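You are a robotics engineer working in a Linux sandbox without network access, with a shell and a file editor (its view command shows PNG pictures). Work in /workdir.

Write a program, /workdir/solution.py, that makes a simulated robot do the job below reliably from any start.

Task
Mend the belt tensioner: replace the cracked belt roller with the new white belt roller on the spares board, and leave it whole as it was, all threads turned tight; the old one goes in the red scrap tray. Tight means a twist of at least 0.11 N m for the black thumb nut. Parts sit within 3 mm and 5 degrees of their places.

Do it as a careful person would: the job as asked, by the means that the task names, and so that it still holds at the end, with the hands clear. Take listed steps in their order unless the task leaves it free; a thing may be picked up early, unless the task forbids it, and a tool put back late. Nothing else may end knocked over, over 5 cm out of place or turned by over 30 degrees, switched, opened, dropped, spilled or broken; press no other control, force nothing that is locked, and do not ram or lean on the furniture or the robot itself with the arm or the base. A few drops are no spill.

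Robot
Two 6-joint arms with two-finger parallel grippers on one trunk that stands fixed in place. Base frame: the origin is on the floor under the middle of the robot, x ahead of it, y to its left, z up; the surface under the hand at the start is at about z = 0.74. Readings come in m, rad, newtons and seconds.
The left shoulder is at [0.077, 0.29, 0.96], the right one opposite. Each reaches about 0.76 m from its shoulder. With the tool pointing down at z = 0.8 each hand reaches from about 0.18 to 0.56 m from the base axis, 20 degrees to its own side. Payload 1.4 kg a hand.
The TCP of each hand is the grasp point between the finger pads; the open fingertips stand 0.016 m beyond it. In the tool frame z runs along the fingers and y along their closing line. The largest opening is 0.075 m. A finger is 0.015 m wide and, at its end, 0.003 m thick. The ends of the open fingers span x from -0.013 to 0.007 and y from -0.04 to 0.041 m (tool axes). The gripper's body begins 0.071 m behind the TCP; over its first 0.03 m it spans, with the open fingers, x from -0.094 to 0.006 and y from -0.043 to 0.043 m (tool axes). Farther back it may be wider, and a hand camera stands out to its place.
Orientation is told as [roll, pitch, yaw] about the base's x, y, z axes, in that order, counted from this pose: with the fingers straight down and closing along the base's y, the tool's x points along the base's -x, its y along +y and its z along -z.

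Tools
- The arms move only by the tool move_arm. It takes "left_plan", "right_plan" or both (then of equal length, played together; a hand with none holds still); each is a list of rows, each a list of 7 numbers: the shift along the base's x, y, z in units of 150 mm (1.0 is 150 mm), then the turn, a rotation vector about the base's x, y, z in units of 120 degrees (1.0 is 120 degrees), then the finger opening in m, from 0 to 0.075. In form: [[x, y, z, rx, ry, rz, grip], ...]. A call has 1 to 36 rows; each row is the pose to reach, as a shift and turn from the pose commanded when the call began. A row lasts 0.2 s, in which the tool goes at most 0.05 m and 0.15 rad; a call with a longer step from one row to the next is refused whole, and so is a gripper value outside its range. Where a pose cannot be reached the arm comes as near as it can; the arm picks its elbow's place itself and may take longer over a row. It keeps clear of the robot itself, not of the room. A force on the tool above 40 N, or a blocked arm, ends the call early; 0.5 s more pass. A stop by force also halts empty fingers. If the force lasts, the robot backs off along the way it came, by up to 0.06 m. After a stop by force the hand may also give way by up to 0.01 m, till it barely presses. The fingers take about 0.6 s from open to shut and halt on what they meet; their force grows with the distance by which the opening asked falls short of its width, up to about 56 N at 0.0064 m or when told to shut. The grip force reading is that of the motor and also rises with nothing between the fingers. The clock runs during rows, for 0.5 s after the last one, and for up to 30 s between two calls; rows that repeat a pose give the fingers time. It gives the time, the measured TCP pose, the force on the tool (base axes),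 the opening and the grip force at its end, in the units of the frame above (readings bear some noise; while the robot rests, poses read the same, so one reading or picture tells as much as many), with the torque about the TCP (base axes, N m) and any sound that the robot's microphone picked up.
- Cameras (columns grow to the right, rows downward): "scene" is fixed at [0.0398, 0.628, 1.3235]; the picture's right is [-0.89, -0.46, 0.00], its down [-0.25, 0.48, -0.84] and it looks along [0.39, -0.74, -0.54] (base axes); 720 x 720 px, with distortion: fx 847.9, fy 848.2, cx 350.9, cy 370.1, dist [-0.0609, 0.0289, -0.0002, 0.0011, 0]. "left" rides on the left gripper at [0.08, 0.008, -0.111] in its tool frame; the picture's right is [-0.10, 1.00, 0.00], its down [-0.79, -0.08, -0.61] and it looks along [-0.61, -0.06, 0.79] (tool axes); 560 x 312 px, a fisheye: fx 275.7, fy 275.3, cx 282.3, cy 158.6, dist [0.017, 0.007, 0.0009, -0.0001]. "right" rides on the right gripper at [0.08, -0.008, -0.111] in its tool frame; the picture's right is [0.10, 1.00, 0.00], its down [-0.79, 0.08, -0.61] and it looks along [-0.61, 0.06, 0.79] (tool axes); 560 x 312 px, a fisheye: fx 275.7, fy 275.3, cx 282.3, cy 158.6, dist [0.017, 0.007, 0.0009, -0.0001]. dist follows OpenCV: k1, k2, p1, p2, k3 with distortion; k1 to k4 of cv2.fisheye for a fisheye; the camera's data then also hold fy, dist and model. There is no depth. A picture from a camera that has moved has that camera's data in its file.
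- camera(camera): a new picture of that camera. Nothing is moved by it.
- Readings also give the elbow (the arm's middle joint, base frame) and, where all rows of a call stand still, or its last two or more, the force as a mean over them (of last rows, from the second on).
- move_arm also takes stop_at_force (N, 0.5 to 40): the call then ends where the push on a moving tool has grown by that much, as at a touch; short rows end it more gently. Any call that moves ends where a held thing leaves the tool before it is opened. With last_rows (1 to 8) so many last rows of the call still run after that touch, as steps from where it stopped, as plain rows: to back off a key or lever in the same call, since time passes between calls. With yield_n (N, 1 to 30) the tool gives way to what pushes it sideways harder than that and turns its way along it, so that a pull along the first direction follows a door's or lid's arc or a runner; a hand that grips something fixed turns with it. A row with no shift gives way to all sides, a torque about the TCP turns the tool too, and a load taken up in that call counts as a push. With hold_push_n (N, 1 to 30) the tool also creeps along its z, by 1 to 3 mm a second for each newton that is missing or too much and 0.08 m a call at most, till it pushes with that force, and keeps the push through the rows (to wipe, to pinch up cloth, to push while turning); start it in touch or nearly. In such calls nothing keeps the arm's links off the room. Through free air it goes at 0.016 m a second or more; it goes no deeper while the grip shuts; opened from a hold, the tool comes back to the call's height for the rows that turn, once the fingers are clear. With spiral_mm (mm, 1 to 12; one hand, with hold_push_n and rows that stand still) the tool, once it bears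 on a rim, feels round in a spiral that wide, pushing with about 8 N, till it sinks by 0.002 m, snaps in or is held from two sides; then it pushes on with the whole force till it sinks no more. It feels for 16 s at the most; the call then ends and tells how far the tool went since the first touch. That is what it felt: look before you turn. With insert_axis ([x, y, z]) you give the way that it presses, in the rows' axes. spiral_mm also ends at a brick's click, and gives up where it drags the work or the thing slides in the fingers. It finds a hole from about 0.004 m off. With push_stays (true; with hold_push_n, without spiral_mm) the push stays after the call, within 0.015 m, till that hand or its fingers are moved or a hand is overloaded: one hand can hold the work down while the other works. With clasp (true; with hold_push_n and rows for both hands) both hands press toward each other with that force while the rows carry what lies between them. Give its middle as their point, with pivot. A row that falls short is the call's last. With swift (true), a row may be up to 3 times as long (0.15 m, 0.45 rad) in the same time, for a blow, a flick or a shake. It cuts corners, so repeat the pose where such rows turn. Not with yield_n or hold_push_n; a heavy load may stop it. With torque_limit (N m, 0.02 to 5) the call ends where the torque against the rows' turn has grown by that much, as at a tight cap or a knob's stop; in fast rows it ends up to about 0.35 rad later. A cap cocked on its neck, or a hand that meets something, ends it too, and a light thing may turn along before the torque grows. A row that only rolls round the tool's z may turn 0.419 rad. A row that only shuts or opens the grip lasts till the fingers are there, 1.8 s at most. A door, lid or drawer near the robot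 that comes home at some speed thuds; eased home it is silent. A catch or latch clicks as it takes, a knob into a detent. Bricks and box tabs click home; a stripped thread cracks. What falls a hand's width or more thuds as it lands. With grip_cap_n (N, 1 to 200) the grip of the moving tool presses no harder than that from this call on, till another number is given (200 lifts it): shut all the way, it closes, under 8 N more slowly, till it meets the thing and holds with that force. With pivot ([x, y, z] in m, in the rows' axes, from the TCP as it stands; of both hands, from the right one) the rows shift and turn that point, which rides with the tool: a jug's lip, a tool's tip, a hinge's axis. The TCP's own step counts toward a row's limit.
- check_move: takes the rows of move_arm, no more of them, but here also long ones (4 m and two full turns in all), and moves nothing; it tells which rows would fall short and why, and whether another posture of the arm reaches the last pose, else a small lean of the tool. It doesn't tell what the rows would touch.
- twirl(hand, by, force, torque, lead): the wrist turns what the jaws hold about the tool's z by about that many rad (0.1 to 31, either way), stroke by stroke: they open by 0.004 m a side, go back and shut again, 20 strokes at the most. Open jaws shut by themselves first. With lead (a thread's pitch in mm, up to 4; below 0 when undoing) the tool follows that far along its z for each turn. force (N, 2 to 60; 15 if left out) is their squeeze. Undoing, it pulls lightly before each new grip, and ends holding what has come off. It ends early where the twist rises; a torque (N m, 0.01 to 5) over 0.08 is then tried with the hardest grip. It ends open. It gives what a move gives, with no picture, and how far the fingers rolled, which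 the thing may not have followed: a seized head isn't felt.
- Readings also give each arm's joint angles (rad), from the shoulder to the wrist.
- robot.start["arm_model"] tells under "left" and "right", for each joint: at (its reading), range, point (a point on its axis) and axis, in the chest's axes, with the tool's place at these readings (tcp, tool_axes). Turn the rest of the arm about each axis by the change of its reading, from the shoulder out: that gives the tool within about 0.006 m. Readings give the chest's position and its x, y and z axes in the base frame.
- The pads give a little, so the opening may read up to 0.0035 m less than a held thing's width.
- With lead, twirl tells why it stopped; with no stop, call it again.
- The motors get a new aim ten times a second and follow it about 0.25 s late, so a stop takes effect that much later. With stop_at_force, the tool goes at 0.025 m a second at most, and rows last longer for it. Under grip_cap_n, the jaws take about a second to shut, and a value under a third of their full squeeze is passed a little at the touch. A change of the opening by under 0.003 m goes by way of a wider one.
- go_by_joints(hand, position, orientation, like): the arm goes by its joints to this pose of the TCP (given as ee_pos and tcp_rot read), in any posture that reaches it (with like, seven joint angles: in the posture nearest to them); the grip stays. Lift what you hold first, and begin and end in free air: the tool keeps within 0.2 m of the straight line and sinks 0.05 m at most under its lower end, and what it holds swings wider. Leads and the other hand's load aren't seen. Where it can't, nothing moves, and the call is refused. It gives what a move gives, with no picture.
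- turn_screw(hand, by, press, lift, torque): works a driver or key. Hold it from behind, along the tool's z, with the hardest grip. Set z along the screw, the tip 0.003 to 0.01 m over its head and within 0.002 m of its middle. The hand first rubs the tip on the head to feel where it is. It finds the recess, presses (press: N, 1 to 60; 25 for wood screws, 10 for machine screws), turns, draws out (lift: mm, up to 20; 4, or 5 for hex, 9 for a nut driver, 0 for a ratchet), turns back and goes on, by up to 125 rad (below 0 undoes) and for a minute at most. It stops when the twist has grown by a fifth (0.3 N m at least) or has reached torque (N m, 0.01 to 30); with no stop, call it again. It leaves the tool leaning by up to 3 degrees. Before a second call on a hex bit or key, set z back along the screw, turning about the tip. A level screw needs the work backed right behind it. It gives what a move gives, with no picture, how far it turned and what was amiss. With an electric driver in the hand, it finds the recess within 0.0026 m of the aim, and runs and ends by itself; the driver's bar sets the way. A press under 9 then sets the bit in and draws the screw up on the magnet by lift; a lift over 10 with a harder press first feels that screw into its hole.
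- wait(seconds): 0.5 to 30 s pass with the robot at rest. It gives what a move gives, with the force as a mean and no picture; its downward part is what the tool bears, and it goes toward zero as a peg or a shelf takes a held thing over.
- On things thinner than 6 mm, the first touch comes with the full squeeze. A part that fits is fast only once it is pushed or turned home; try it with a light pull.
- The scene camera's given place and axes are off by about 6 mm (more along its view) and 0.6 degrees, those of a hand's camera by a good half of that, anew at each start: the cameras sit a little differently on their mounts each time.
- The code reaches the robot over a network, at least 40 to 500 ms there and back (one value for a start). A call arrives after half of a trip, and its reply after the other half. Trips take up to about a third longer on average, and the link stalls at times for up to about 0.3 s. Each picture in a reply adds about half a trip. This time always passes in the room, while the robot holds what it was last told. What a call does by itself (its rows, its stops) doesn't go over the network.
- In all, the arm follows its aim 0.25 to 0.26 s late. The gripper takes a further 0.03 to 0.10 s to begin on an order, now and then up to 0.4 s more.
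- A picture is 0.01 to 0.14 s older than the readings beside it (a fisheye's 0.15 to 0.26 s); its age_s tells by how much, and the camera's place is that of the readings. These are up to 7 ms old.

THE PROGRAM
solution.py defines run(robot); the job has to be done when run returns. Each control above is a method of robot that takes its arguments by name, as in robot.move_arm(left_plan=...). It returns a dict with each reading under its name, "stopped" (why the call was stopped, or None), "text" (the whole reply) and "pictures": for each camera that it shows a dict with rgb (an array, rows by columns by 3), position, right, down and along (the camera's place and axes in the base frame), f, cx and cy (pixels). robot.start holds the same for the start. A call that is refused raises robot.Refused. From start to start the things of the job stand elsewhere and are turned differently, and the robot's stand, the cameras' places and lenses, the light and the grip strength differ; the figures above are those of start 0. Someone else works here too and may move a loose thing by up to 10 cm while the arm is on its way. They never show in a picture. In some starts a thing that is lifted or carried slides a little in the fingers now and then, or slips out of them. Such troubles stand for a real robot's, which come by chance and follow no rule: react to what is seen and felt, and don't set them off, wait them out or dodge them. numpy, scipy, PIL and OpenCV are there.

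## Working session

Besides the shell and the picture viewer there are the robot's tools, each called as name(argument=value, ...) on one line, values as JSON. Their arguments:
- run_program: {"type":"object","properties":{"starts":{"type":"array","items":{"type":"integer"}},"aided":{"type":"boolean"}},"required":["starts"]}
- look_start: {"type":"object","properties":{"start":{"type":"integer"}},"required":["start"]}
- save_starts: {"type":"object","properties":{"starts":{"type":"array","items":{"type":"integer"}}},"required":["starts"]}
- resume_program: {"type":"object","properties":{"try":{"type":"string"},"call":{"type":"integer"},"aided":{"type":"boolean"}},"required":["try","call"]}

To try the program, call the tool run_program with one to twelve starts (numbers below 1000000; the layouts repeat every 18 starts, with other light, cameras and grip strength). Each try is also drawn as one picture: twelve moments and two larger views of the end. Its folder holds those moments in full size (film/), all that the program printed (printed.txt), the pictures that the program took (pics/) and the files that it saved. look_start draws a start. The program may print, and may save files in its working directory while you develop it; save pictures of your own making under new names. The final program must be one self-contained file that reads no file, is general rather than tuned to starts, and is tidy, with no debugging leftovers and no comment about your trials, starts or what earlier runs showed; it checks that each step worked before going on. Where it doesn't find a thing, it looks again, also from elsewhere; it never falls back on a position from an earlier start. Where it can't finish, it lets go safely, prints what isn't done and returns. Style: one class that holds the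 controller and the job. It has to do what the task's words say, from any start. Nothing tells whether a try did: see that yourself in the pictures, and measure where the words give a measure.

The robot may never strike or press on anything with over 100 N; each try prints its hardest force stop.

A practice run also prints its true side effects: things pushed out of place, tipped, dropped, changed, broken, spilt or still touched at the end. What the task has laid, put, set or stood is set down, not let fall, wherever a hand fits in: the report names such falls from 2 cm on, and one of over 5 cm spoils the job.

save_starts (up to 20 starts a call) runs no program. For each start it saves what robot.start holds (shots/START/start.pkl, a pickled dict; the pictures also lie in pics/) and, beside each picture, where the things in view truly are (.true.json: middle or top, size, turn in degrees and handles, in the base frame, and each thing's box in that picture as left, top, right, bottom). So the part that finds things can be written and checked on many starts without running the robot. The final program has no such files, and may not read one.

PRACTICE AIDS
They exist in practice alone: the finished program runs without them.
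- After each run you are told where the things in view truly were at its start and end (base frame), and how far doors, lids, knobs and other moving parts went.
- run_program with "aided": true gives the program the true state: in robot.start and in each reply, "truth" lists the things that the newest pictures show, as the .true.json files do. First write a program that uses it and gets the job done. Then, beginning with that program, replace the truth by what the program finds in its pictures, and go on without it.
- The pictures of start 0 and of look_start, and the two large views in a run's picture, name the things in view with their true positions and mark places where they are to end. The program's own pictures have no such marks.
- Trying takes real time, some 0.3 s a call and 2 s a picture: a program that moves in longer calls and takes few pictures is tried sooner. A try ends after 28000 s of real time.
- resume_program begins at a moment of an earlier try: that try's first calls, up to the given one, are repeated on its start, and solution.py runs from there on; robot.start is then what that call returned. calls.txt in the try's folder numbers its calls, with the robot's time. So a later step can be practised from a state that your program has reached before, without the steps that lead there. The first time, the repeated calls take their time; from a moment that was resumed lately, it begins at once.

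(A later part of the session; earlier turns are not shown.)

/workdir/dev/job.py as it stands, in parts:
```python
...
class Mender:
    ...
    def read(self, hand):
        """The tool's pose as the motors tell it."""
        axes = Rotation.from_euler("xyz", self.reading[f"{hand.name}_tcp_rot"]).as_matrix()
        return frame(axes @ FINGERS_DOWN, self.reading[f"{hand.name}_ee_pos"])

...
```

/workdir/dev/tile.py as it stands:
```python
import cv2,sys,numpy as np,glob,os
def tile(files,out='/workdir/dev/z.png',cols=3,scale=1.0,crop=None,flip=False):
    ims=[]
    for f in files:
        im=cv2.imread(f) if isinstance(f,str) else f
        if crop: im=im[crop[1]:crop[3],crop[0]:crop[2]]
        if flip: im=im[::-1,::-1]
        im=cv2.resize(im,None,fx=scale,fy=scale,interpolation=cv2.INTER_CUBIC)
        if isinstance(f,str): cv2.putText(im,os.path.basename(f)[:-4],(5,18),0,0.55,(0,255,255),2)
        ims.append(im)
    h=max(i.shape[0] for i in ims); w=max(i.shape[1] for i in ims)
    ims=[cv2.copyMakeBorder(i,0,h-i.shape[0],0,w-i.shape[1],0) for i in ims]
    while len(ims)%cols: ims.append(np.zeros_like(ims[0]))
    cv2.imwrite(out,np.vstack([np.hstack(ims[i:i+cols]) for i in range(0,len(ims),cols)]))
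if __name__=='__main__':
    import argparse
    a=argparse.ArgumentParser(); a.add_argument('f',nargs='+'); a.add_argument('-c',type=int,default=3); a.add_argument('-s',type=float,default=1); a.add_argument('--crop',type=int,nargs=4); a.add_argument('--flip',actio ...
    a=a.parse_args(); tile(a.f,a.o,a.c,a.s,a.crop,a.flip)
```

```bash
cd /workdir && sed -n 900,1250p dev/job.py
```

```text
        else:
            sight = self.sight_loose(view, thing, self.places[thing], slide)
            self.places[thing] = sight.pose
        if sight.quality < 0.55:
            raise Setback(f"the {thing.name} is not where it was")

    def best_sighting(self, views, thing, tolerance):
        """The place at which the views agree best that the thing is, if at least two of them do."""
        sightings = []
        for number, view in enumerate(views):
            for pose in candidates(view, thing, self.table):
                if thing is TENSIONER:
                    sights = [fit_thing(view, thing, pose @ frame(turn(spin * UP)),
                                        spread_of(0.02, 0.02, 0.1), 12) for spin in (0, np.pi)]
                else:
                    sights = [self.sight_loose(view, thing, pose, 8)]
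                sightings += [(number, sight) for sight in sights if sight.quality > 0.65 and sight.count > 40]
        best, most = None, 0
        for _, sight in sightings:
            votes = {}
            for number, other in sightings:
                step = gap(other.pose, sight.pose)
                if norm(step[:3]) < tolerance and (thing is not TENSIONER or abs(step[5]) < 0.3):
                    votes[number] = max(votes.get(number, 0), other.quality ** 4)
            score = sum(votes.values()) + 0.01 * sight.quality * sight.count
            if len(votes) > 1 and score > most:
                best, most = sight.pose, score
        return best

    def survey(self, nudge):
        """Look over the whole table with both hands and find everything anew."""
        shots = []
        for hand in self.hands:
            for x, y, *rest in LOOKOUTS:
                self.travel(hand, self.station(hand, x + nudge[0], y + nudge[1], *rest), FULLY_OPEN)
                shots.append(self.shoot(hand))
            if hand.mount is None:
                self.calibrate(hand, shots[-len(LOOKOUTS):])
        self.places, self.stack = {}, {}
        pose = self.best_sighting([self.develop(shot) for shot in shots], TENSIONER, 0.04)
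        if pose is None:
            raise Setback("the tensioner was not found")
        heading = np.arctan2(pose[1, 0], pose[0, 0])
        if self.heading_known and np.cos(heading - self.estimate[3]) < 0:
            heading += np.pi
        self.estimate[[0, 1, 3]] = *pose[:2, 3], heading
        self.doubt[[0, 1, 3], [0, 1, 3]] += np.square([0.05, 0.05, 0.3])
        views = []
        for shot in shots:
            self.fix(shot, 25)
            views.append(self.develop(shot))
        self.bare = np.any([ground_cells(view, self.table)[0] for view in views], axis=0)
        views = [blinded(view, hulls_of(TENSIONER.solids[2:], self.tensioner())) for view in views]
        self.inspect_post()
        for thing in (TRAY, BOARD, NEW_ROLLER, OLD_ROLLER, NUT):
            pose = None if thing in self.stack else self.best_sighting(views, thing, 0.015)
            if pose is not None:
                self.places[thing] = pose

    def view_post(self):
        """Go to look at the post from close by."""
        pose, grips = self.on_post(0.11), [grip_on(NUT, lean) for lean in LEANS]
        _, hand, grip = min(((self.cost(hand, NUT, pose, grip, 0), hand, grip)
                             for hand in self.hands for grip in grips), key=lambda plan: plan[0])
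        self.travel(hand, self.facing(hand, pose, 0) @ inv(grip), FULLY_OPEN)
        return self.look_at_post(hand)

    def inspect_post(self):
        """Find which parts are on the post, and how high they sit."""
        view = self.view_post()
        if not self.heading_known:
            browns = [share_of(view, OLD_ROLLER, self.tensioner() @ frame(origin=[x, 0, ROLLER_SEAT]))
                      for x in (POST_X, -POST_X)]
            self.heading_known = True
            if browns[1] > browns[0]:
                self.estimate[3] += np.pi
                view = self.view_post()
        self.stack = {}
        below = blinded(view, hulls_of(NUT.solids, self.on_post(NUT_SEAT)), 1)
        rollers = [(share_of(below, roller, self.on_post(height)), roller, height)
                   for roller in (OLD_ROLLER, NEW_ROLLER) for height in (ROLLER_SEAT, NUT_SEAT)]
        share, roller, height = max(rollers, key=lambda found: found[0])
        if share > 0.5:
            self.stack[roller] = height
        sights = [fit_thing(view, NUT, self.on_post(height), spread_of(0.0005, 0.004, 0.01))
                  for height in (NUT_SEAT, NUT_SEAT + 0.004, STUD_TOP)]
        sight = max(sights, key=lambda sight: sight.quality)
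        if sight.quality > 0.7 and share_of(view, NUT, sight.pose) > 0.5:
            self.stack[NUT] = sight.pose[2, 3] - self.table

    # ------------------------------------------------------------ handling

    def approach(self, hand, part, grip, swing):
        """Bring the open fingers down round the part, looking at it on the way."""
        def around(height):
            return self.facing(hand, self.pose_of(part), swing) @ frame(origin=height * UP) @ inv(grip)

        start = around(0.04)
        self.travel(hand, raised(start, max(0, self.table + 0.11 - start[2, 3])), HOLDS[part].opening)
        self.locate(self.look(hand), part, 20)
        for height in (0.03, 0.018, 0):
            self.glide(hand, around(height))
            before = self.pose_of(part)
            self.locate(self.look(hand), part)
            if norm(gap(self.pose_of(part), before)[:2]) > 0.006:
                raise Setback(f"the {part.name} has moved")

    def lift(self, hand, part):
        """Draw the part in the fingers straight up, clear of whatever it stood on."""
        hand.held, axis = part, (self.tool(hand) @ hand.grip)[:3, 2]
        rise = STUD_TOP + 0.012 - self.held_height(hand) if part in self.stack else 0.02
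        self.stack.pop(part, None)
        self.places.pop(part, None)
        self.glide(hand, frame(origin=rise * axis) @ self.tool(hand))
        self.look(hand)

    def pick(self, part, hand, grip, swing):
        self.approach(hand, part, grip, swing)
        self.clamp(hand, part)
        self.lift(hand, part)

    def fetch(self, part, goal):
        """Pick the part up with a hand that can take it to the goal, by way of the table if need be."""
        for _ in range(2):
            plan = self.plan_carry(part, goal)
            if plan:
                self.pick(part, *plan)
                return plan[0]
            plan = self.plan_carry(part, self.pose_of(part))
            if not plan:
                break
            self.pick(part, *plan)
            self.set_aside(plan[0])
        raise Setback(f"the {part.name} is out of reach")

    def carrying(self, hand, pose, swing):
        """The tool's pose that has the held part at this pose."""
        return self.facing(hand, pose, swing) @ inv(hand.grip)

    def swing_for(self, hand, pose):
        cost, swing = self.best_swing(hand, hand.held, pose, hand.grip)
        if cost == np.inf:
            raise Setback(f"the {hand.held.name} cannot be put down as it is held")
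        return swing

    def withdraw(self, hand):
        self.move(hand, [raised(self.tool(hand), 0.035)], pace=0.01)

    def put_down(self, hand, spot, swing):
        """Lower the held part till it stands at the spot, let go and see it there."""
        part = hand.held
        self.glide(hand, self.carrying(hand, raised(spot, 0.02), swing))
        self.look(hand)
        self.glide(hand, self.carrying(hand, raised(spot, 0.005), swing))
        self.press(hand, 5)
        self.places[part] = frame(origin=[*(self.tool(hand) @ hand.grip)[:2, 3], spot[2, 3]])
        self.release(hand, part)
        self.withdraw(hand)
        self.locate(self.look(hand), part, 10)

    def set_aside(self, hand):
        """Stand the held part on a place that is seen to be bare."""
        for _ in range(4):
            spot = self.free_spot(hand, hand.held, hand.grip)
            swing = self.swing_for(hand, spot)
            self.travel(hand, self.carrying(hand, raised(spot, 0.09), swing))
            view = self.look(hand)
            bare, _, shown = ground_cells(self.unobstructed(view, hand.held, spot), self.table, SHADE)
            near = shown & (norm(MAP - spot[:2, 3], axis=2) < 0.03)
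            if (near & ~bare).sum() < 0.2 * near.sum() + 1:
                self.put_down(hand, spot, swing)
                return
            self.bare &= ~near
        raise Setback(f"there is no room to put the {hand.held.name} down")

    def slip_over_stud(self, hand, swing, rim):
        """Lower the held part over the stud until its hole has passed the rim at this height."""
        def over_stud(height):
            return self.carrying(hand, self.on_post(STUD_TOP + height), swing)

        self.travel(hand, over_stud(0.035))
        for width in (3, 4, 5, 6):
            for height in (0.02, 0.01, 0.003):
                self.look_at_post(hand)
                self.glide(hand, over_stud(height))
            self.look_at_post(hand)
            for rows, options in ((10, {}), (3, {"spiral_mm": width})):
                self.press(hand, rows, 4, **options)
                self.look_at_post(hand)
                if self.held_height(hand) < rim - 0.0017:
                    return
            self.move(hand, [raised(self.tool(hand), STUD_TOP + 0.035 - self.held_height(hand))], pace=0.006)
        raise Setback(f"the {hand.held.name} does not go onto the post")

    def stroke(self, hand, grip, start, end, rise=0, **options):
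        """Swing the hand round the nut, following its thread."""
        swings = np.linspace(start, end, int(abs(end - start) / (6.5 * DEG)) + 2)[1:]
        if hand.opening == 0:
            heights = self.stack[NUT] + (swings - start) / (2 * np.pi) * PITCH
        else:
            heights = np.full(len(swings), self.stack[NUT])
        self.stack[NUT] = max(heights[-1], NUT_SEAT)
        return self.move(hand, [self.facing(hand, self.on_post(height + rise), swing) @ inv(grip)
                                for height, swing in zip(heights, swings)], **options)

    def regrip(self, hand, grip, start, end, force=None):
        """Let go of the nut, swing back, see how high it is and grip it again."""
        self.release(hand, NUT)
        self.stroke(hand, grip, start, end)
        self.locate(self.look(hand), NUT)
        self.clamp(hand, NUT, force)

    # ------------------------------------------------------------ the job

    def remove_nut(self):
        hand, grip, first, last = self.plan_strokes(self.hands, [grip_on(NUT, lean) for lean in LEANS])
        self.approach(hand, NUT, grip, first)
        self.clamp(hand, NUT, LOOSENING_GRIP)
        self.tight = False
        for _ in range(int(10 * 2 * np.pi / (last - first))):
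            self.stroke(hand, grip, first, last, rest=0)
            if self.stack[NUT] > NUT_SEAT + THREAD_LENGTH - 0.0012 and self.comes_off(hand):
                self.lift(hand, NUT)
                self.set_aside(hand)
                return
            self.regrip(hand, grip, last, first)
        raise Setback("the thumb nut does not come off")

    def comes_off(self, hand):
        """Pull lightly at the nut and see whether it rises above its thread."""
        command, goal, hand.held = hand.command, raised(self.tool(hand), 0.003), NUT
        for _ in range(2):
            self.glide(hand, goal)
        view = self.develop(self.shoot(hand))
        self.follow_grip(view)
        base = self.sight_tensioner(view, 10)
        nut = inv(base.pose if base.quality > 0.6 else self.tensioner()) @ view.tool @ hand.grip
        if nut[2, 3] > NUT_SEAT + THREAD_LENGTH + 0.0012:
            return True
        hand.held = None
        self.play(hand, [command])
        return False

    def scrap_old_roller(self):
        def floor():
            return frame(origin=carry(self.places[TRAY], TRAY_FLOOR * UP))

        hand = self.fetch(OLD_ROLLER, floor())
        swing = self.swing_for(hand, floor())
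        self.travel(hand, self.carrying(hand, raised(floor(), 0.1), swing))
        self.locate(self.look(hand), TRAY, 20)
        self.put_down(hand, floor(), swing)
        if not self.in_tray(OLD_ROLLER):
            raise Setback("the cracked roller is not in the tray")

    def fit_new_roller(self):
        seat = self.on_post(ROLLER_SEAT)
        hand = self.fetch(NEW_ROLLER, seat)
        self.slip_over_stud(hand, self.swing_for(hand, seat), NUT_SEAT)
        for force in (6, 8, 10):
            if self.held_height(hand) > ROLLER_SEAT + 0.004:
                self.press(hand, 12, force)
        self.release(hand, NEW_ROLLER)
        self.withdraw(hand)
        self.inspect_post()
        if self.stack.get(NEW_ROLLER) != ROLLER_SEAT:
            raise Setback("the white roller is not on its seat")

    def start_nut(self):
        """Put the nut on the stud and turn it into its thread."""
        hand = self.fetch(NUT, self.on_post(NUT_SEAT))
        _, grip, last, first = self.plan_strokes([hand], [hand.grip])
        self.slip_over_stud(hand, first, STUD_TOP)
        self.stack[NUT] = self.held_height(hand)
        self.stroke(hand, hand.grip, first, last, rise=-0.003, rest=0)
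        self.release(hand, NUT)
        self.withdraw(hand)

    def screw_nut_down(self):
        hand, grip, last, first = self.plan_strokes(self.hands, [grip_on(NUT, lean) for lean in LEANS])
        self.approach(hand, NUT, grip, first)
        self.clamp(hand, NUT)
        for _ in range(int(10 * 2 * np.pi / (first - last))):
            stopped = self.stroke(hand, grip, first, last, rest=0, torque_limit=0.15)
            now = self.swing_of(hand, grip)
            self.regrip(hand, grip, now, first)
            if stopped and self.stack[NUT] < NUT_SEAT + 0.001 and self.tighten(hand, grip, first, last):
                self.release(hand, NUT)
                self.withdraw(hand)
                self.tight = True
                return
        raise Setback("the thumb nut does not come tight")

    def swing_of(self, hand, grip):
        return gap(self.tool(hand) @ grip, self.facing(hand, self.on_post(0), 0))[5]

    def tighten(self, hand, grip, first, last):
        """Turn the seated nut on in small steps until it bears twice the twist that is asked."""
        self.stroke(hand, grip, first, first - 3 * DEG, rest=0)
        swings = np.arange(first - 3 * DEG, last, -4 * DEG)
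        for start, end in zip(swings, swings[1:]):
            self.stroke(hand, grip, start, end, rest=0)
            if self.twist(hand) > 0.33:
                self.stroke(hand, grip, end, end - 4 * DEG, rest=0)
                return True
        self.regrip(hand, grip, swings[-1], first)
        return False

    def undone(self):
        """What is still to be done, in the order of the work."""
        fitted = self.stack.get(NEW_ROLLER) == ROLLER_SEAT
        steps = [(NUT in self.stack and not fitted, self.remove_nut, "take the thumb nut off"),
                 (not self.in_tray(OLD_ROLLER), self.scrap_old_roller, "put the cracked roller in the tray"),
                 (not fitted, self.fit_new_roller, "fit the white roller"),
                 (NUT not in self.stack, self.start_nut, "put the thumb nut back"),
                 (not self.tight, self.screw_nut_down, "turn the thumb nut tight")]
        return [(step, words) for needed, step, words in steps if needed]

    def let_go(self):
        """Leave both hands open and empty, setting down whatever they still hold."""
        for hand in self.hands:
            if hand.held and self.holds(hand, hand.held):
                self.set_aside(hand)
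            hand.held = None
            if hand.opening < FULLY_OPEN and not hand.parked:
                self.play(hand, [hand.command], max(hand.opening, self.width(hand) + 0.015, 0.042))
                self.withdraw(hand)

    def work(self):
        for attempt in range(ATTEMPTS):
            try:
                self.let_go()
                self.survey(0.03 * min(attempt, 1) * np.array([np.cos(2.4 * attempt), np.sin(2.4 * attempt)]))
                missing = [thing.name for thing in (TRAY, *HOLDS) if thing not in {**self.places, **self.stack}]
                if missing:
                    raise Setback(f"the {missing[0]} was not found")
                while self.undone():
                    self.undone()[0][0]()
                break
            except (Setback, self.robot.Refused) as trouble:
                print(f"Looking again, since {trouble}.")
        for hand in self.hands:
            self.park(hand)
        for _, words in self.undone():
            print(f"Not done: {words}.")


def run(robot):
    Mender(robot).work()
```

```bash
cd /workdir && cat dev/off.py dev/ed.py dev/sm.sh; ls runs | tail -15; nproc
```

```text
"""Offline look at logged shots."""
import sys,os,pickle,glob; sys.path.insert(0,'/workdir/dev')
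cwd=os.getcwd(); os.chdir('/tmp'); import wrap; os.chdir(cwd)
from wrap import *
from tile import tile
def load(path):
    d=pickle.load(open(path,'rb'))
    R=SimpleNamespace(camera=lambda camera:{'pictures':{camera:d['pic']}},truth=d['truth'],n=0)
    m=revive(d['state'],R,Mender); hand=[h for h in m.hands if h.name==d['hand']][0]
    return m,hand,m.shoot(hand),d['truth']
def canvas(view,scale=2,gain=1):
    im=np.clip(view.rgb*gain,0,255).astype(np.uint8)[:,:,::-1].copy()
    im=cv2.resize(im,None,fx=scale,fy=scale,interpolation=cv2.INTER_CUBIC)
    c,_=cv2.findContours(cv2.resize(view.blind.astype(np.uint8),None,fx=scale,fy=scale,interpolation=cv2.INTER_NEAREST),cv2.RETR_LIST,cv2.CHAIN_APPROX_SIMPLE); cv2.drawContours(im,c,-1,(255,0,255),1)
    return im
def draw(im,view,thing,pose,col=(0,255,0),scale=2):
    e,uv,n=edges_in_view(view,partial(solid_edges,thing.solids),pose)
    for p in uv: cv2.circle(im,tuple(np.round(((p+.5)*scale-.5)*16).astype(int)),14,col,-1,cv2.LINE_AA,4)
    return im
def show(paths,cols=2,gain=1,scale=2,out='/workdir/dev/z.png',crop=None,final=1):
    ims=[]
    for p in paths:
        m,h,shot,tr=load(p)
        if h.mount is None: im=canvas(shot,scale,gain)
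        else:
            v=m.look(h); im=canvas(v,scale,gain); draw(im,v,TENSIONER,m.tensioner(),(0,255,0) if v.fixed else (0,0,255),scale)
            for t in {**m.places,**m.stack}:
                if t is not h.held:
                    try: m.locate(v,t)
                    except Setback: pass
                    draw(im,v,t,m.pose_of(t),(0,255,255),scale)
            if h.held: draw(im,v,h.held,v.tool@h.grip,(255,255,0),scale)
        if crop: im=im[crop[1]*scale:crop[3]*scale,crop[0]*scale:crop[2]*scale].copy()
        cv2.putText(im,p.split('/')[-3]+'/'+p[-8:-4],(5,18),0,0.55,(0,255,255),2); ims.append(im)
    tile(ims,out,cols,final)
if __name__=='__main__':
    import argparse
    a=argparse.ArgumentParser(); a.add_argument('f',nargs='+'); a.add_argument('-c',type=int,default=2); a.add_argument('-g',type=float,default=1); a.add_argument('-s',type=int,default=2); a.add_argument('-z',type=float,default=1); a.add_argument('--crop',type=int,nargs=4)
    a=a.parse_args(); P=[]
    for f in a.f:
        r,ns=f.split(':'); P+=[f'/workdir/runs/{r.split("/")[0]:0>3}_start{r.split("/")[1]}/v/{int(n):04d}.pkl' for n in ns.split(',')]
    show(P,a.c,a.g,a.s,crop=a.crop,final=a.z)
def edit(*pairs,path='/workdir/dev/job.py'):
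    s=open(path).read()
    for a,b in zip(pairs[::2],pairs[1::2]):
        assert s.count(a)==1,(s.count(a),a)
        s=s.replace(a,b)
    open(path,'w').write(s)
def method(name,new,path='/workdir/dev/job.py',indent='    '):
    """Replace a whole method (or function, with indent='')."""
    import re
    s=open(path).read(); m=re.search(rf'^{indent}def {name}\(.*?(?=^\n*{indent}(def |# ---|@)|^\n*(def |class |# ---)|\Z)',s,re.S|re.M); assert m,name
    open(path,'w').write(s[:m.start()]+new.lstrip('\n')+s[m.end():] if new else s[:m.start()]+s[m.end():].lstrip('\n'))
#!/bin/bash
# one line a start: steps, setbacks
for d in /workdir/runs/$1_start*; do echo -n "${d##*_}: "; grep -E "!!!|>>>|END|Trace|spiral_mm|< comes_off False|< tighten False" $d/log.txt | sed -E "s/^ *([0-9]+) +[0-9]+ +/\1 /; s/>>> //; s/\. [lr] 3 .*spiral_mm': ([0-9]).*(it sank|xxx).*/SP\1+/; s/\. [lr] 3 .*spiral_mm': ([0-9]).*/SP\1-/; s/< comes_off False/pull/; s/survey .*/survey/; s/Setback //; s/_[a-z_]+//; s/END real ([0-9]+).*/END \1/" | tr '\n' ';'; echo; done
015_start15
015_start4
015_start8
016_start1
016_start10
016_start11
016_start12
016_start13
016_start2
016_start3
016_start4
016_start5
016_start6
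016_start7
016_start9
2
```

```bash
cd /workdir && python3 dev/off.py 16/5:202,226 16/1:$(grep -A8 -n "inspect_post" runs/016_start1/log.txt | grep fix | sed -n 2p | sed -E 's/^[0-9]+- *([0-9]+).*/\1/') -z 0.8; grep -n "inspect_post\|STATE" runs/016_start5/log.txt | cut -c1-250
```

```text
25:  22     38  > inspect_post
31:  27     56  STATE {'cracked roller': 43.0, 'thumb nut': np.float64(63.3)} {} <[471.5  49.2 742.3] 0> 316
32:  27     56 STATE {'cracked roller': 43.0, 'thumb nut': np.float64(63.3)} {'scrap tray': '<[482.9 267.8 740. ] 0>', 'spares board': '<[ 491.3 -130.3  745.9] 0>', 'white roller': '<[ 503.4 -183.8  743.7] 0>'} <[471.5  49.2 742.3] 0> 316
294: 199    427  > inspect_post
298: 202    437  STATE {'white roller': 64.0} {'scrap tray': '<[482.8 261.3 740.8] 0>', 'spares board': '<[ 491.3 -130.3  745.9] 0>', 'thumb nut': '<[558.9 139.9 741.7] 0>', 'cracked roller': '<[482.9 261.5 743.6] 0>'} <[467.9  46.3 739.9] 0> 315
323: 223    474  > inspect_post
327: 226    488  STATE {'white roller': 64.0} {} <[468.8  48.  740. ] 0> -44
328: 226    488 STATE {'white roller': 64.0} {'scrap tray': '<[484.2 259.2 739. ] 0>', 'spares board': '<[ 482.2 -141.3  746.3] 0>', 'cracked roller': '<[482.6 257.2 740.7] 0>', 'thumb nut': '<[556.  136.6 739.1] 0>'} <[468.8  48.  740. ] 0> -44
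373: 259    552  > inspect_post
377: 262    566  STATE {'white roller': 64.0} {} <[470.7  47.3 739.6] 0> -44
378: 262    566 STATE {'white roller': 64.0} {'scrap tray': '<[491. 260. 734.] 0>', 'spares board': '<[ 483.2 -128.6  746. ] 0>', 'cracked roller': '<[485.2 260.9 741.8] 0>', 'thumb nut': '<[561.7 141.  738.6] 0>'} <[470.7  47.3 739.6] 0> -44
```

View /workdir/dev/z.png

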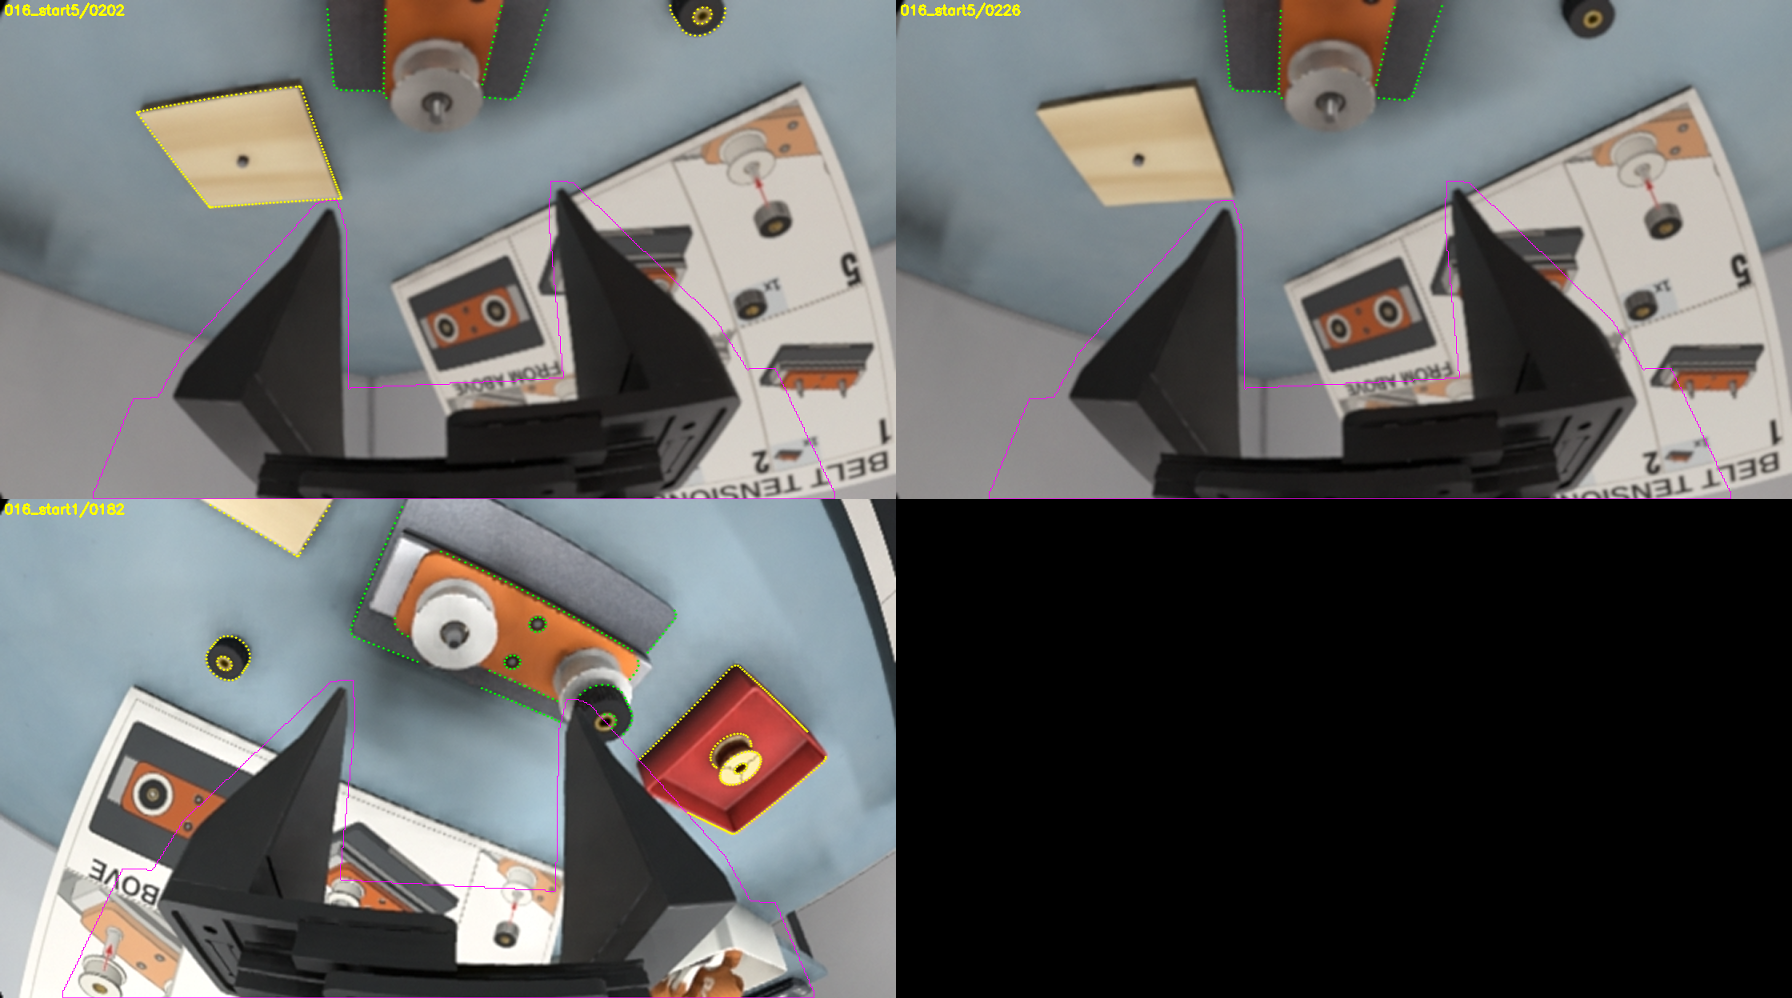

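```bash
cd /workdir && bash dev/sm.sh 016; echo; awk '$1>=84 && $1<=100' runs/016_start13/log.txt | cut -c1-200; echo; awk '$1>=174 && $1<=184' runs/016_start7/log.txt | cut -c1-200
```

```text
start1: 0 survey;24 remove;113 pull;133 scrap;154 fit;182 start;207 screw;305 END 1015;
start10: 0 survey;24 remove;108 pull;117 pull;126 pull;146 scrap;168 fit;192 SP3-;211 start;236 screw;332 END 1133;
start11: 0 survey;27 remove;111 pull;120 pull;140 scrap;161 fit;189 start;214 screw;314 END 1015;
start12: 0 survey;25 remove;109 pull;118 pull;138 scrap;159 fit;182 SP3-;188 start;213 screw;310 END 1065;
start13: 0 survey;28 remove;96 !!! the tensioner is not where it was;98 survey;122 remove;161 pull;181 scrap;203 fit;232 start;257 screw;355 END 1161;
start2: 0 survey;28 remove;112 pull;121 pull;130 pull;150 scrap;172 fit;196 SP3+;214 start;239 screw;335 END 1112;
start3: 0 survey;24 remove;118 pull;138 scrap;160 fit;189 start;214 screw;315 END 1020;
start4: 0 survey;25 remove;119 pull;128 pull;137 pull;146 pull;155 pull;164 pull;173 pull;182 pull;191 pull;200 pull;209 pull;218 pull;227 pull;247 scrap;268 fit;298 start;323 screw;429 END 1457;
start5: 0 survey;27 remove;111 pull;120 pull;129 pull;151 scrap;172 fit;202 !!! the white roller is not on its seat;202 survey;226 fit;236 !!! the fingers missed the white roller;238 survey;262 fit;272 !!! the fingers missed the white roller;273 END 910;
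start6: 0 survey;24 remove;108 pull;117 pull;126 pull;135 pull;155 scrap;177 fit;206 start;231 screw;327 END 1069;
start7: 0 survey;28 remove;117 pull;126 pull;135 pull;157 scrap;179 fit;182 !!! the white roller is not where it was;184 survey;208 fit;236 start;261 screw;358 END 1288;
start9: 0 survey;24 remove;108 pull;117 pull;137 scrap;159 fit;183 SP3-;202 start;227 screw;323 END 1135;

  84    205  . r 1  at [-1.5  1.  78.2] lag [ 1.4 -0.9  0.2] F [2.0, 1.8, 0.4] Tz -0.03 w 41.7 0.1 
  85    210  . r 24  at [-0.6  1.7 77. ] lag [ 0.7 -1.7  1.4] F [3.5, 3.6, -1.1] Tz 0.05 w 41.7 0.0 
  86    210  fix True q 0.76/171 tool [ 0.1  0.1  0.  -0.  -0.  -0. ] base [ 0. -0. -0.  0.]
  86    210  locate thumb nut q 0.91/48 z 65.9 err [-0.7 -0.6 -1.1] true rel post [ 0.7  0.6 67. ] tilt 0/0
  87    212  . r 1 {'grip_cap_n': 25} at [-0.8  0.4 76.7] lag [ 0.8 -0.2  1.7] F [-1.3, 0.5, 0.4] Tz 0.02 w 24.7 25.3 
  88    217  . r 21  at [-2.   0.8 77.2] lag [ 2.  -0.8  1.5] F [-1.1, 0.2, 0.6] Tz -0.08 w 24.7 25.5 
  89    218  . r 1  at [-2.1  1.2 77.4] lag [ 2.1 -1.2  1.3] F [1.0, 1.2, -2.3] Tz -0.05 w 41.9 0.1 
  90    223  . r 24  at [-0.8  1.2 76.9] lag [ 0.7 -1.1  1.8] F [5.2, 4.6, -1.6] Tz 0.06 w 41.9 0.0 
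  91    223  fix True q 0.75/172 tool [ 0.   0.1 -0.  -0.  -0.  -0. ] base [ 0. -0. -0.  0.]
  91    223  locate thumb nut q 0.89/48 z 66.2 err [-0.7 -0.6 -1.8] true rel post [ 0.7  0.6 68. ] tilt 0/0
  92    225  . r 1 {'grip_cap_n': 25} at [-0.3  0.2 77. ] lag [ 0.2 -0.1  1.7] F [2.2, 2.6, 0.1] Tz 0.03 w 24.7 26.2 
  93    230  . r 21  at [-2.   0.7 77.7] lag [ 2.  -0.6  1.3] F [1.9, 2.7, 0.4] Tz -0.06 w 24.4 25.6 
  94    231  . r 1  at [-2.5 -0.6 78. ] lag [2.4 0.8 1. ] F [4.1, 6.3, -1.8] Tz -0.08 w 41.6 0.0 
  95    236  . r 24  at [-1.4 -0.2 77. ] lag [1.3 0.2 2. ] F [0.6, 1.6, -2.3] Tz 0.06 w 41.6 0.0 
  96    236  fix False q 0.70/173 tool [0. 0. 0. 0. 0. 0.] base [0. 0. 0. 0.]
  96    236  locate thumb nut q 0.70/173 z 66.6 err [-0.7 -0.6 -1.4] true rel post [ 0.7  0.6 68. ] tilt 0/0
  96    236  !!! Setback the tensioner is not where it was
  96    236 > let_go
  97    237  . r 1  at [ 0.3  0.3 78.1] lag [-0.4 -0.2  0.9] F [-2.3, -0.5, -1.9] Tz 0.03 w 56.5 0.1 
  98    239  . r 7  at [ -0.4  -0.6 110.5] lag [0.6 0.9 2.5] F [0.9, 0.1, -3.5] Tz 0.01 w 56.5 0.1 
  98    239 >>> survey [-0.  0.]
  99    243  . r 17  at [ -55.1 -306.3  250.5] lag [0.8 3.  2.5] F [0.8, -0.6, -2.7] Tz -0.08 w 56.5 0.1 
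 100    246  . l 11  at [-87.1 237.9 242.8] lag [ 1.  -1.1 -0. ] F [-4.4, 1.7, -2.8] Tz -0.09 w 75.0 0.0 

 174    459   . l 6  at [  6.2 224.2  25.8] lag [ 2.1  0.9 -0.5] F [-2.7, 2.7, 1.8] Tz 0.02 w 34.8 42.4 
 175    461   . l 5 {'hold_push_n': 3} at [  6.3 224.   21. ] lag [2.  1.2 4.4] F [-4.9, 2.6, 5.4] Tz 0.0 w 34.8 42.6 
 176    463   . l 6 {'stop_at_force': 0.5} at [  6.5 223.5  21.5] lag [0. 0. 0.] F [-0.6, 0.9, 1.5] Tz -0.05 w 34.8 42.3 stopped in row 2 (left hand): the force on the tool changed by as much
 177    464   . l 1  at [  6.2 224.5  21. ] lag [ 0.2 -1.1  0.5] F [2.7, -1.3, 0.4] Tz 0.03 w 55.8 0.2 
 178    466   . l 7  at [  6.7 224.8  52.4] lag [-0.5 -0.1  3.4] F [1.1, -1.2, -4.1] Tz -0.03 w 55.8 0.1 
 179    466   fix True q 0.94/152 tool [-0.6  0.1 -0.5 -0.   0.  -0. ] base [0.  0.1 0.  0. ]
 179    466   locate cracked roller q 0.86/67 z 3.7 err [ 1.2  1.8 -0.3] true rel post [ 15.3 221.9   4. ] tilt 0/0
 179    466 >>> fit_new_roller
 179    466  > plan_carry white roller <[379.7 -68.5 782.8] 0>
 179    466  < plan_carry [right <[ 2.   0.  23.7] 10> 1.222]
 179    466  > approach right white roller <[ 2.   0.  23.7] 10> 1.222
 180    472   . l 17  at [-97.8 430.4 249.9] lag [-1.  -1.8  2.7] F [1.1, -0.8, -2.9] Tz 0.03 w 55.8 0.1 
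 181    476   . r 16  at [ -79.  -236.3  102.9] lag [-0.7  0.8  0.5] F [-0.5, -1.1, 2.2] Tz -0.08 w 55.9 0.0 
 182    476   fix False q 0.97/20 tool [0. 0. 0. 0. 0. 0.] base [0. 0. 0. 0.]
 182    476   locate white roller q 0.35/66 z 0.5 err [-15.4 -24.4  -8.5] true rel post [ -66.7 -202.1    9. ] tilt 0/0
 182    476   !!! Setback the white roller is not where it was
 182    476 > let_go
 183    478  . r 1  at [ -77.9 -236.2  102.5] lag [-1.8  0.7  0.9] F [-4.5, -0.3, -1.1] Tz -0.06 w 70.6 0.0 
 184    481  . r 7  at [ -75.4 -236.4  135. ] lag [-2.5  0.4  2.6] F [0.0, -0.4, -3.8] Tz 0.06 w 70.6 0.0 
 184    481 >>> survey [-0.  0.]
```

```bash
cd /workdir && awk '$1>=108 && $1<=150' runs/016_start4/log.txt | cut -c1-190
```

```text
 108    290  fix True q 0.94/143 tool [-0.1 -0.1  0.   0.   0.  -0. ] base [0. 0. 0. 0.]
 108    290  locate thumb nut q 0.94/48 z 68.9 err [-0.2  0.1 -0.1] true rel post [ 0.2 -0.1 69. ] tilt 0/0
 109    292  . l 1 {'grip_cap_n': 25} at [-0.3  0.6 84.1] lag [ 0.2 -0.7 -2.7] F [-12.6, 4.4, 0.2] Tz 0.09 w 24.4 23.2 
 110    297  . l 19  at [-1.8 -1.3 84.4] lag [ 1.8  1.1 -2.8] F [-8.9, 6.1, 1.8] Tz -0.11 w 24.4 23.2 
 111    299  . l 1  at [-2.1 -1.7 85.2] lag [ 2.1  1.6 -3.6] F [-1.0, 2.0, 0.3] Tz -0.01 w 42.5 0.1 
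 112    304  . l 22  at [ 1.1  0.  84.3] lag [-1.1 -0.  -2.7] F [-7.9, 3.1, 1.1] Tz 0.04 w 42.5 0.0 
 113    304  fix True q 0.93/142 tool [ 0.1  0.2  0.2 -0.  -0.  -0. ] base [ 0. -0.  0.  0.]
 113    304  locate thumb nut q 0.94/48 z 69.0 err [-0.2  0.1  0. ] true rel post [ 0.2 -0.1 69. ] tilt 0/0
 114    307  . l 1 {'grip_cap_n': 25} at [-0.9  1.6 82.2] lag [ 1.  -1.4 -0.4] F [-0.2, 0.1, -0.1] Tz 0.07 w 24.4 22.3 
 115    312  . l 19  at [-3.6 -2.4 82.5] lag [ 3.5  2.2 -0.8] F [-9.4, 8.5, 0.0] Tz -0.08 w 24.4 21.7 
 115    312  > comes_off left
 116    313   . l 4  at [-2.6 -1.1 83.1] lag [2.6 0.9 1.6] F [-12.0, 9.1, 1.0] Tz 0.12 w 24.4 22.4 
 117    315   . l 4  at [-2.8 -1.4 83.5] lag [ 1.8 -0.1  3.5] F [-9.2, 6.7, -1.4] Tz 0.06 w 24.4 22.5 
 118    315   grip q 0.87/28 [-3.9  0.2 -0.8  0.1 -2.5 -0. ]
 119    316   . l 1  at [-3.  -1.3 82.6] lag [ 3.   1.1 -0.9] F [6.9, -7.1, 3.8] Tz -0.12 w 24.4 21.6 
 119    316  < comes_off False
 120    318  . l 1  at [-3.5 -2.2 82.9] lag [ 3.5  2.  -1.2] F [-1.2, 0.3, -1.0] Tz 0.01 w 41.6 0.1 
 121    323  . l 22  at [ 0.7  0.3 84.5] lag [-0.6 -0.3 -2.6] F [-11.8, 3.3, 0.3] Tz 0.09 w 41.6 0.0 
 122    323  fix True q 0.98/141 tool [-0.1 -0.1  0.2  0.   0.   0. ] base [0. 0. 0. 0.]
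 122    323  locate thumb nut q 0.94/48 z 69.5 err [-0.2  0.1  0.5] true rel post [ 0.2 -0.1 69. ] tilt 0/0
 123    326  . l 1 {'grip_cap_n': 25} at [-0.5  0.4 84.7] lag [ 0.5 -0.5 -2.6] F [4.2, -2.2, 2.9] Tz 0.08 w 24.6 22.5 
 124    331  . l 19  at [-1.6 -1.  85.1] lag [ 1.6  0.9 -2.8] F [-7.7, 6.7, 0.8] Tz -0.1 w 24.6 23.0 
 124    331  > comes_off left
 125    332   . l 4  at [-0.9  0.1 86. ] lag [ 1.  -0.2 -0.7] F [8.6, -7.6, 2.3] Tz 0.04 w 24.6 23.4 
 126    334   . l 4  at [-0.8 -0.4 86.3] lag [ 0.3 -1.   1.2] F [-10.4, 7.5, -6.1] Tz 0.08 w 24.6 22.6 
 127    334   grip q 0.91/28 [-0.3  0.2 -0.1  0.1 -1.4 -0. ]
 128    335   . l 1  at [-1.1  0.  85. ] lag [ 1.2 -0.1 -2.7] F [-8.8, 7.6, -0.3] Tz -0.11 w 24.6 23.8 
 128    335  < comes_off False
 129    337  . l 1  at [-1.5 -0.8 85.5] lag [ 1.6  0.7 -3.2] F [-2.0, 0.2, -0.3] Tz -0.01 w 41.5 0.2 
 130    343  . l 22  at [ 1.8  0.6 84.5] lag [-1.7 -0.7 -2.2] F [-0.3, 0.0, 1.2] Tz 0.1 w 41.5 0.0 
 131    343  fix True q 0.92/143 tool [ 0.3  0.1 -0.   0.  -0.  -0. ] base [-0. -0.  0.  0.]
 131    343  locate thumb nut q 0.94/48 z 69.9 err [-0.2  0.1 -0.1] true rel post [ 0.2 -0.1 70. ] tilt 0/0
 132    345  . l 1 {'grip_cap_n': 25} at [-0.4  0.8 84.1] lag [ 0.8 -0.7 -1.9] F [-11.6, 4.4, 0.1] Tz 0.1 w 24.4 22.9 
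 133    350  . l 19  at [-2.4 -2.2 84.7] lag [ 2.4  2.1 -2.1] F [-10.4, 8.6, 0.5] Tz -0.07 w 24.4 22.2 
 133    350  > comes_off left
 134    351   . l 4  at [-1.1  0.1 85.5] lag [ 1.1 -0.3  0.1] F [-2.4, 0.5, -0.8] Tz 0.1 w 24.4 23.6 
 135    353   . l 4  at [-1.7 -1.5 87.3] lag [ 0.5 -1.   0.4] F [-4.2, 3.8, -1.5] Tz 0.04 w 24.4 22.9 
 136    353   grip q 0.81/28 [-0.7  0.2 -0.1  0.1 -0.9 -0.1]
 137    354   . l 1  at [-2.1 -1.2 85. ] lag [ 2.1  1.1 -2.4] F [-7.2, 5.8, 0.7] Tz -0.07 w 24.4 22.9 
 137    354  < comes_off False
 138    356  . l 1  at [-2.1 -1.4 85.4] lag [ 2.1  1.3 -2.8] F [-2.0, 1.3, 0.2] Tz 0.01 w 42.3 0.0 
 139    362  . l 22  at [ 0.8  1.1 85.2] lag [-0.7 -1.1 -2.5] F [-10.7, 4.1, -0.7] Tz 0.09 w 42.3 0.0 
 140    362  fix True q 0.95/144 tool [-0.4  0.1 -0.   0.   0.  -0. ] base [0. 0. 0. 0.]
 140    362  locate thumb nut q 0.94/48 z 69.8 err [-0.2  0.1 -0.2] true rel post [ 0.2 -0.1 70. ] tilt 0/0
 141    364  . l 1 {'grip_cap_n': 25} at [ 0.   1.3 86. ] lag [-0.5 -1.2 -3.3] F [-12.5, 4.4, 0.6] Tz 0.08 w 24.6 23.2 
 142    369  . l 19  at [-2.3 -2.1 85.8] lag [ 2.3  2.  -3.2] F [-9.0, 7.1, 0.6] Tz -0.08 w 24.6 23.6 
 142    369  > comes_off left
 143    370   . l 4  at [-1.5 -0.  86.5] lag [ 1.5 -0.2 -1. ] F [7.9, -8.3, 2.4] Tz 0.08 w 24.6 23.1 
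 144    372   . l 4  at [-1.7 -1.  88.2] lag [ 1.  -1.3 -0.4] F [-5.3, 3.6, -1.1] Tz 0.05 w 24.6 23.0 
 145    372   grip q 0.94/28 [ 0.2  0.2  0.1  0.1 -1.5 -0. ]
 146    374   . l 1  at [-1.8 -0.8 86. ] lag [ 1.8  0.7 -3.4] F [-3.7, 3.6, 1.6] Tz -0.08 w 24.6 22.8 
 146    374  < comes_off False
 147    375  . l 1  at [-1.9 -1.2 86.5] lag [ 1.9  1.2 -3.9] F [-0.5, 1.1, -0.4] Tz 0.0 w 41.9 0.1 
 148    380  . l 22  at [ 1.1  1.  85. ] lag [-1.  -1.  -2.4] F [-6.6, 3.0, 1.5] Tz 0.08 w 41.9 0.0 
 149    380  fix True q 0.94/143 tool [ 0.1  0.2 -0.2 -0.   0.  -0. ] base [-0. -0.  0.  0.]
 149    380  locate thumb nut q 0.94/48 z 70.0 err [-0.2  0.1  0. ] true rel post [ 0.2 -0.1 70. ] tilt 0/0
 150    383  . l 1 {'grip_cap_n': 25} at [ 0.1  1.6 85. ] lag [-0.1 -1.4 -2.7] F [-11.8, 4.9, 0.7] Tz 0.1 w 24.8 23.3 
```

```bash
cd /workdir && python3 - <<'E'
import re,glob,numpy as np
for f in sorted(glob.glob('runs/01[56]_start*/log.txt')):
    out=[];step='';first=True;ups=[]
    L=open(f).read().split('\n')
    for i,l in enumerate(L):
        if '>>>' in l: step=l.split()[3][:6]
        if '> lift' in l or '> comes_off' in l: first=True
        m=re.search(r'grip q (\S+) \[(.*)\]',l)
        if m:
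            v=np.array(m.group(2).split(),float)
            if not first and (np.abs(v[:3]).max()>0.9 or np.abs(v[3:5]).max()>2.5): out.append(f"{l.split()[0]}:{step} {m.group(1)} {v[[0,2,4]]}")
            first=False
        m=re.search(r'\. [lr] 7  at.*lag \[(.*?)\]',l)
        if m: ups.append(float(m.group(1).split()[2]))
    print(f.split('/')[1],'uplag',min(ups),max(ups),'|',' ; '.join(out))
E
cat runs/016_start7/calls.txt | sed -n 178,184p | cut -c1-200; ls runs/016_start7
```

```text
015_start0 uplag -3.5 3.8 | 200:start_ 1.00/28 [ 1.2  0.4 -1.2] ; 211:start_ 0.88/28 [-1.6 -0.5 -1.2]
015_start15 uplag -2.7 4.4 | 
015_start4 uplag 3.6 3.6 | 
015_start8 uplag -2.1 5.3 | 
016_start1 uplag -2.3 4.5 | 148:scrap_ 0.73/48 [-1.6  0.4  4.5]
016_start10 uplag -2.4 4.3 | 
016_start11 uplag -2.8 4.2 | 
016_start12 uplag -1.5 3.3 | 
016_start13 uplag -2.9 4.8 | 175:remove 1.00/28 [2.  0.7 0.4]
016_start2 uplag -3.4 5.1 | 186:fit_ne 0.72/49 [1.8 0.3 3.7] ; 197:fit_ne 0.74/51 [-0.3 -0.1  7.5]
016_start3 uplag -3.0 5.7 | 152:scrap_ 0.74/48 [-0.6  0.1  2.8]
016_start4 uplag -2.2 5.9 | 262:scrap_ 0.52/50 [ 0.4 -0.6 -7. ]
016_start5 uplag -2.9 5.4 | 
016_start6 uplag -2.4 4.6 | 169:scrap_ 0.64/50 [ 2.2  0.1 -8.2] ; 171:scrap_ 0.46/48 [-1.1 -0.1 -4.1]
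016_start7 uplag -2.7 3.8 | 
016_start9 uplag -2.7 4.9 | 153:scrap_ 0.70/50 [-0.1 -0.2 -3. ]
178 466.2 s move_arm
179 466.5 s camera
180 472.1 s move_arm
181 476.3 s move_arm
182 476.7 s camera
183 478.4 s move_arm
184 480.8 s move_arm
calls.txt
ck_0000_survey.pkl
ck_0028_remove_nut.pkl
ck_0157_scrap_old_roller.pkl
ck_0179_fit_new_roller.pkl
ck_0184_survey.pkl
ck_0208_fit_new_roller.pkl
ck_0236_start_nut.pkl
ck_0261_screw_nut_down.pkl
film
film.png
log.txt
pics
printed.txt
solution.py
v
```

```bash
cd /workdir && python3 dev/off.py 16/13:96,86 16/7:182,179 -z 0.8
```

```text
(no output)
```

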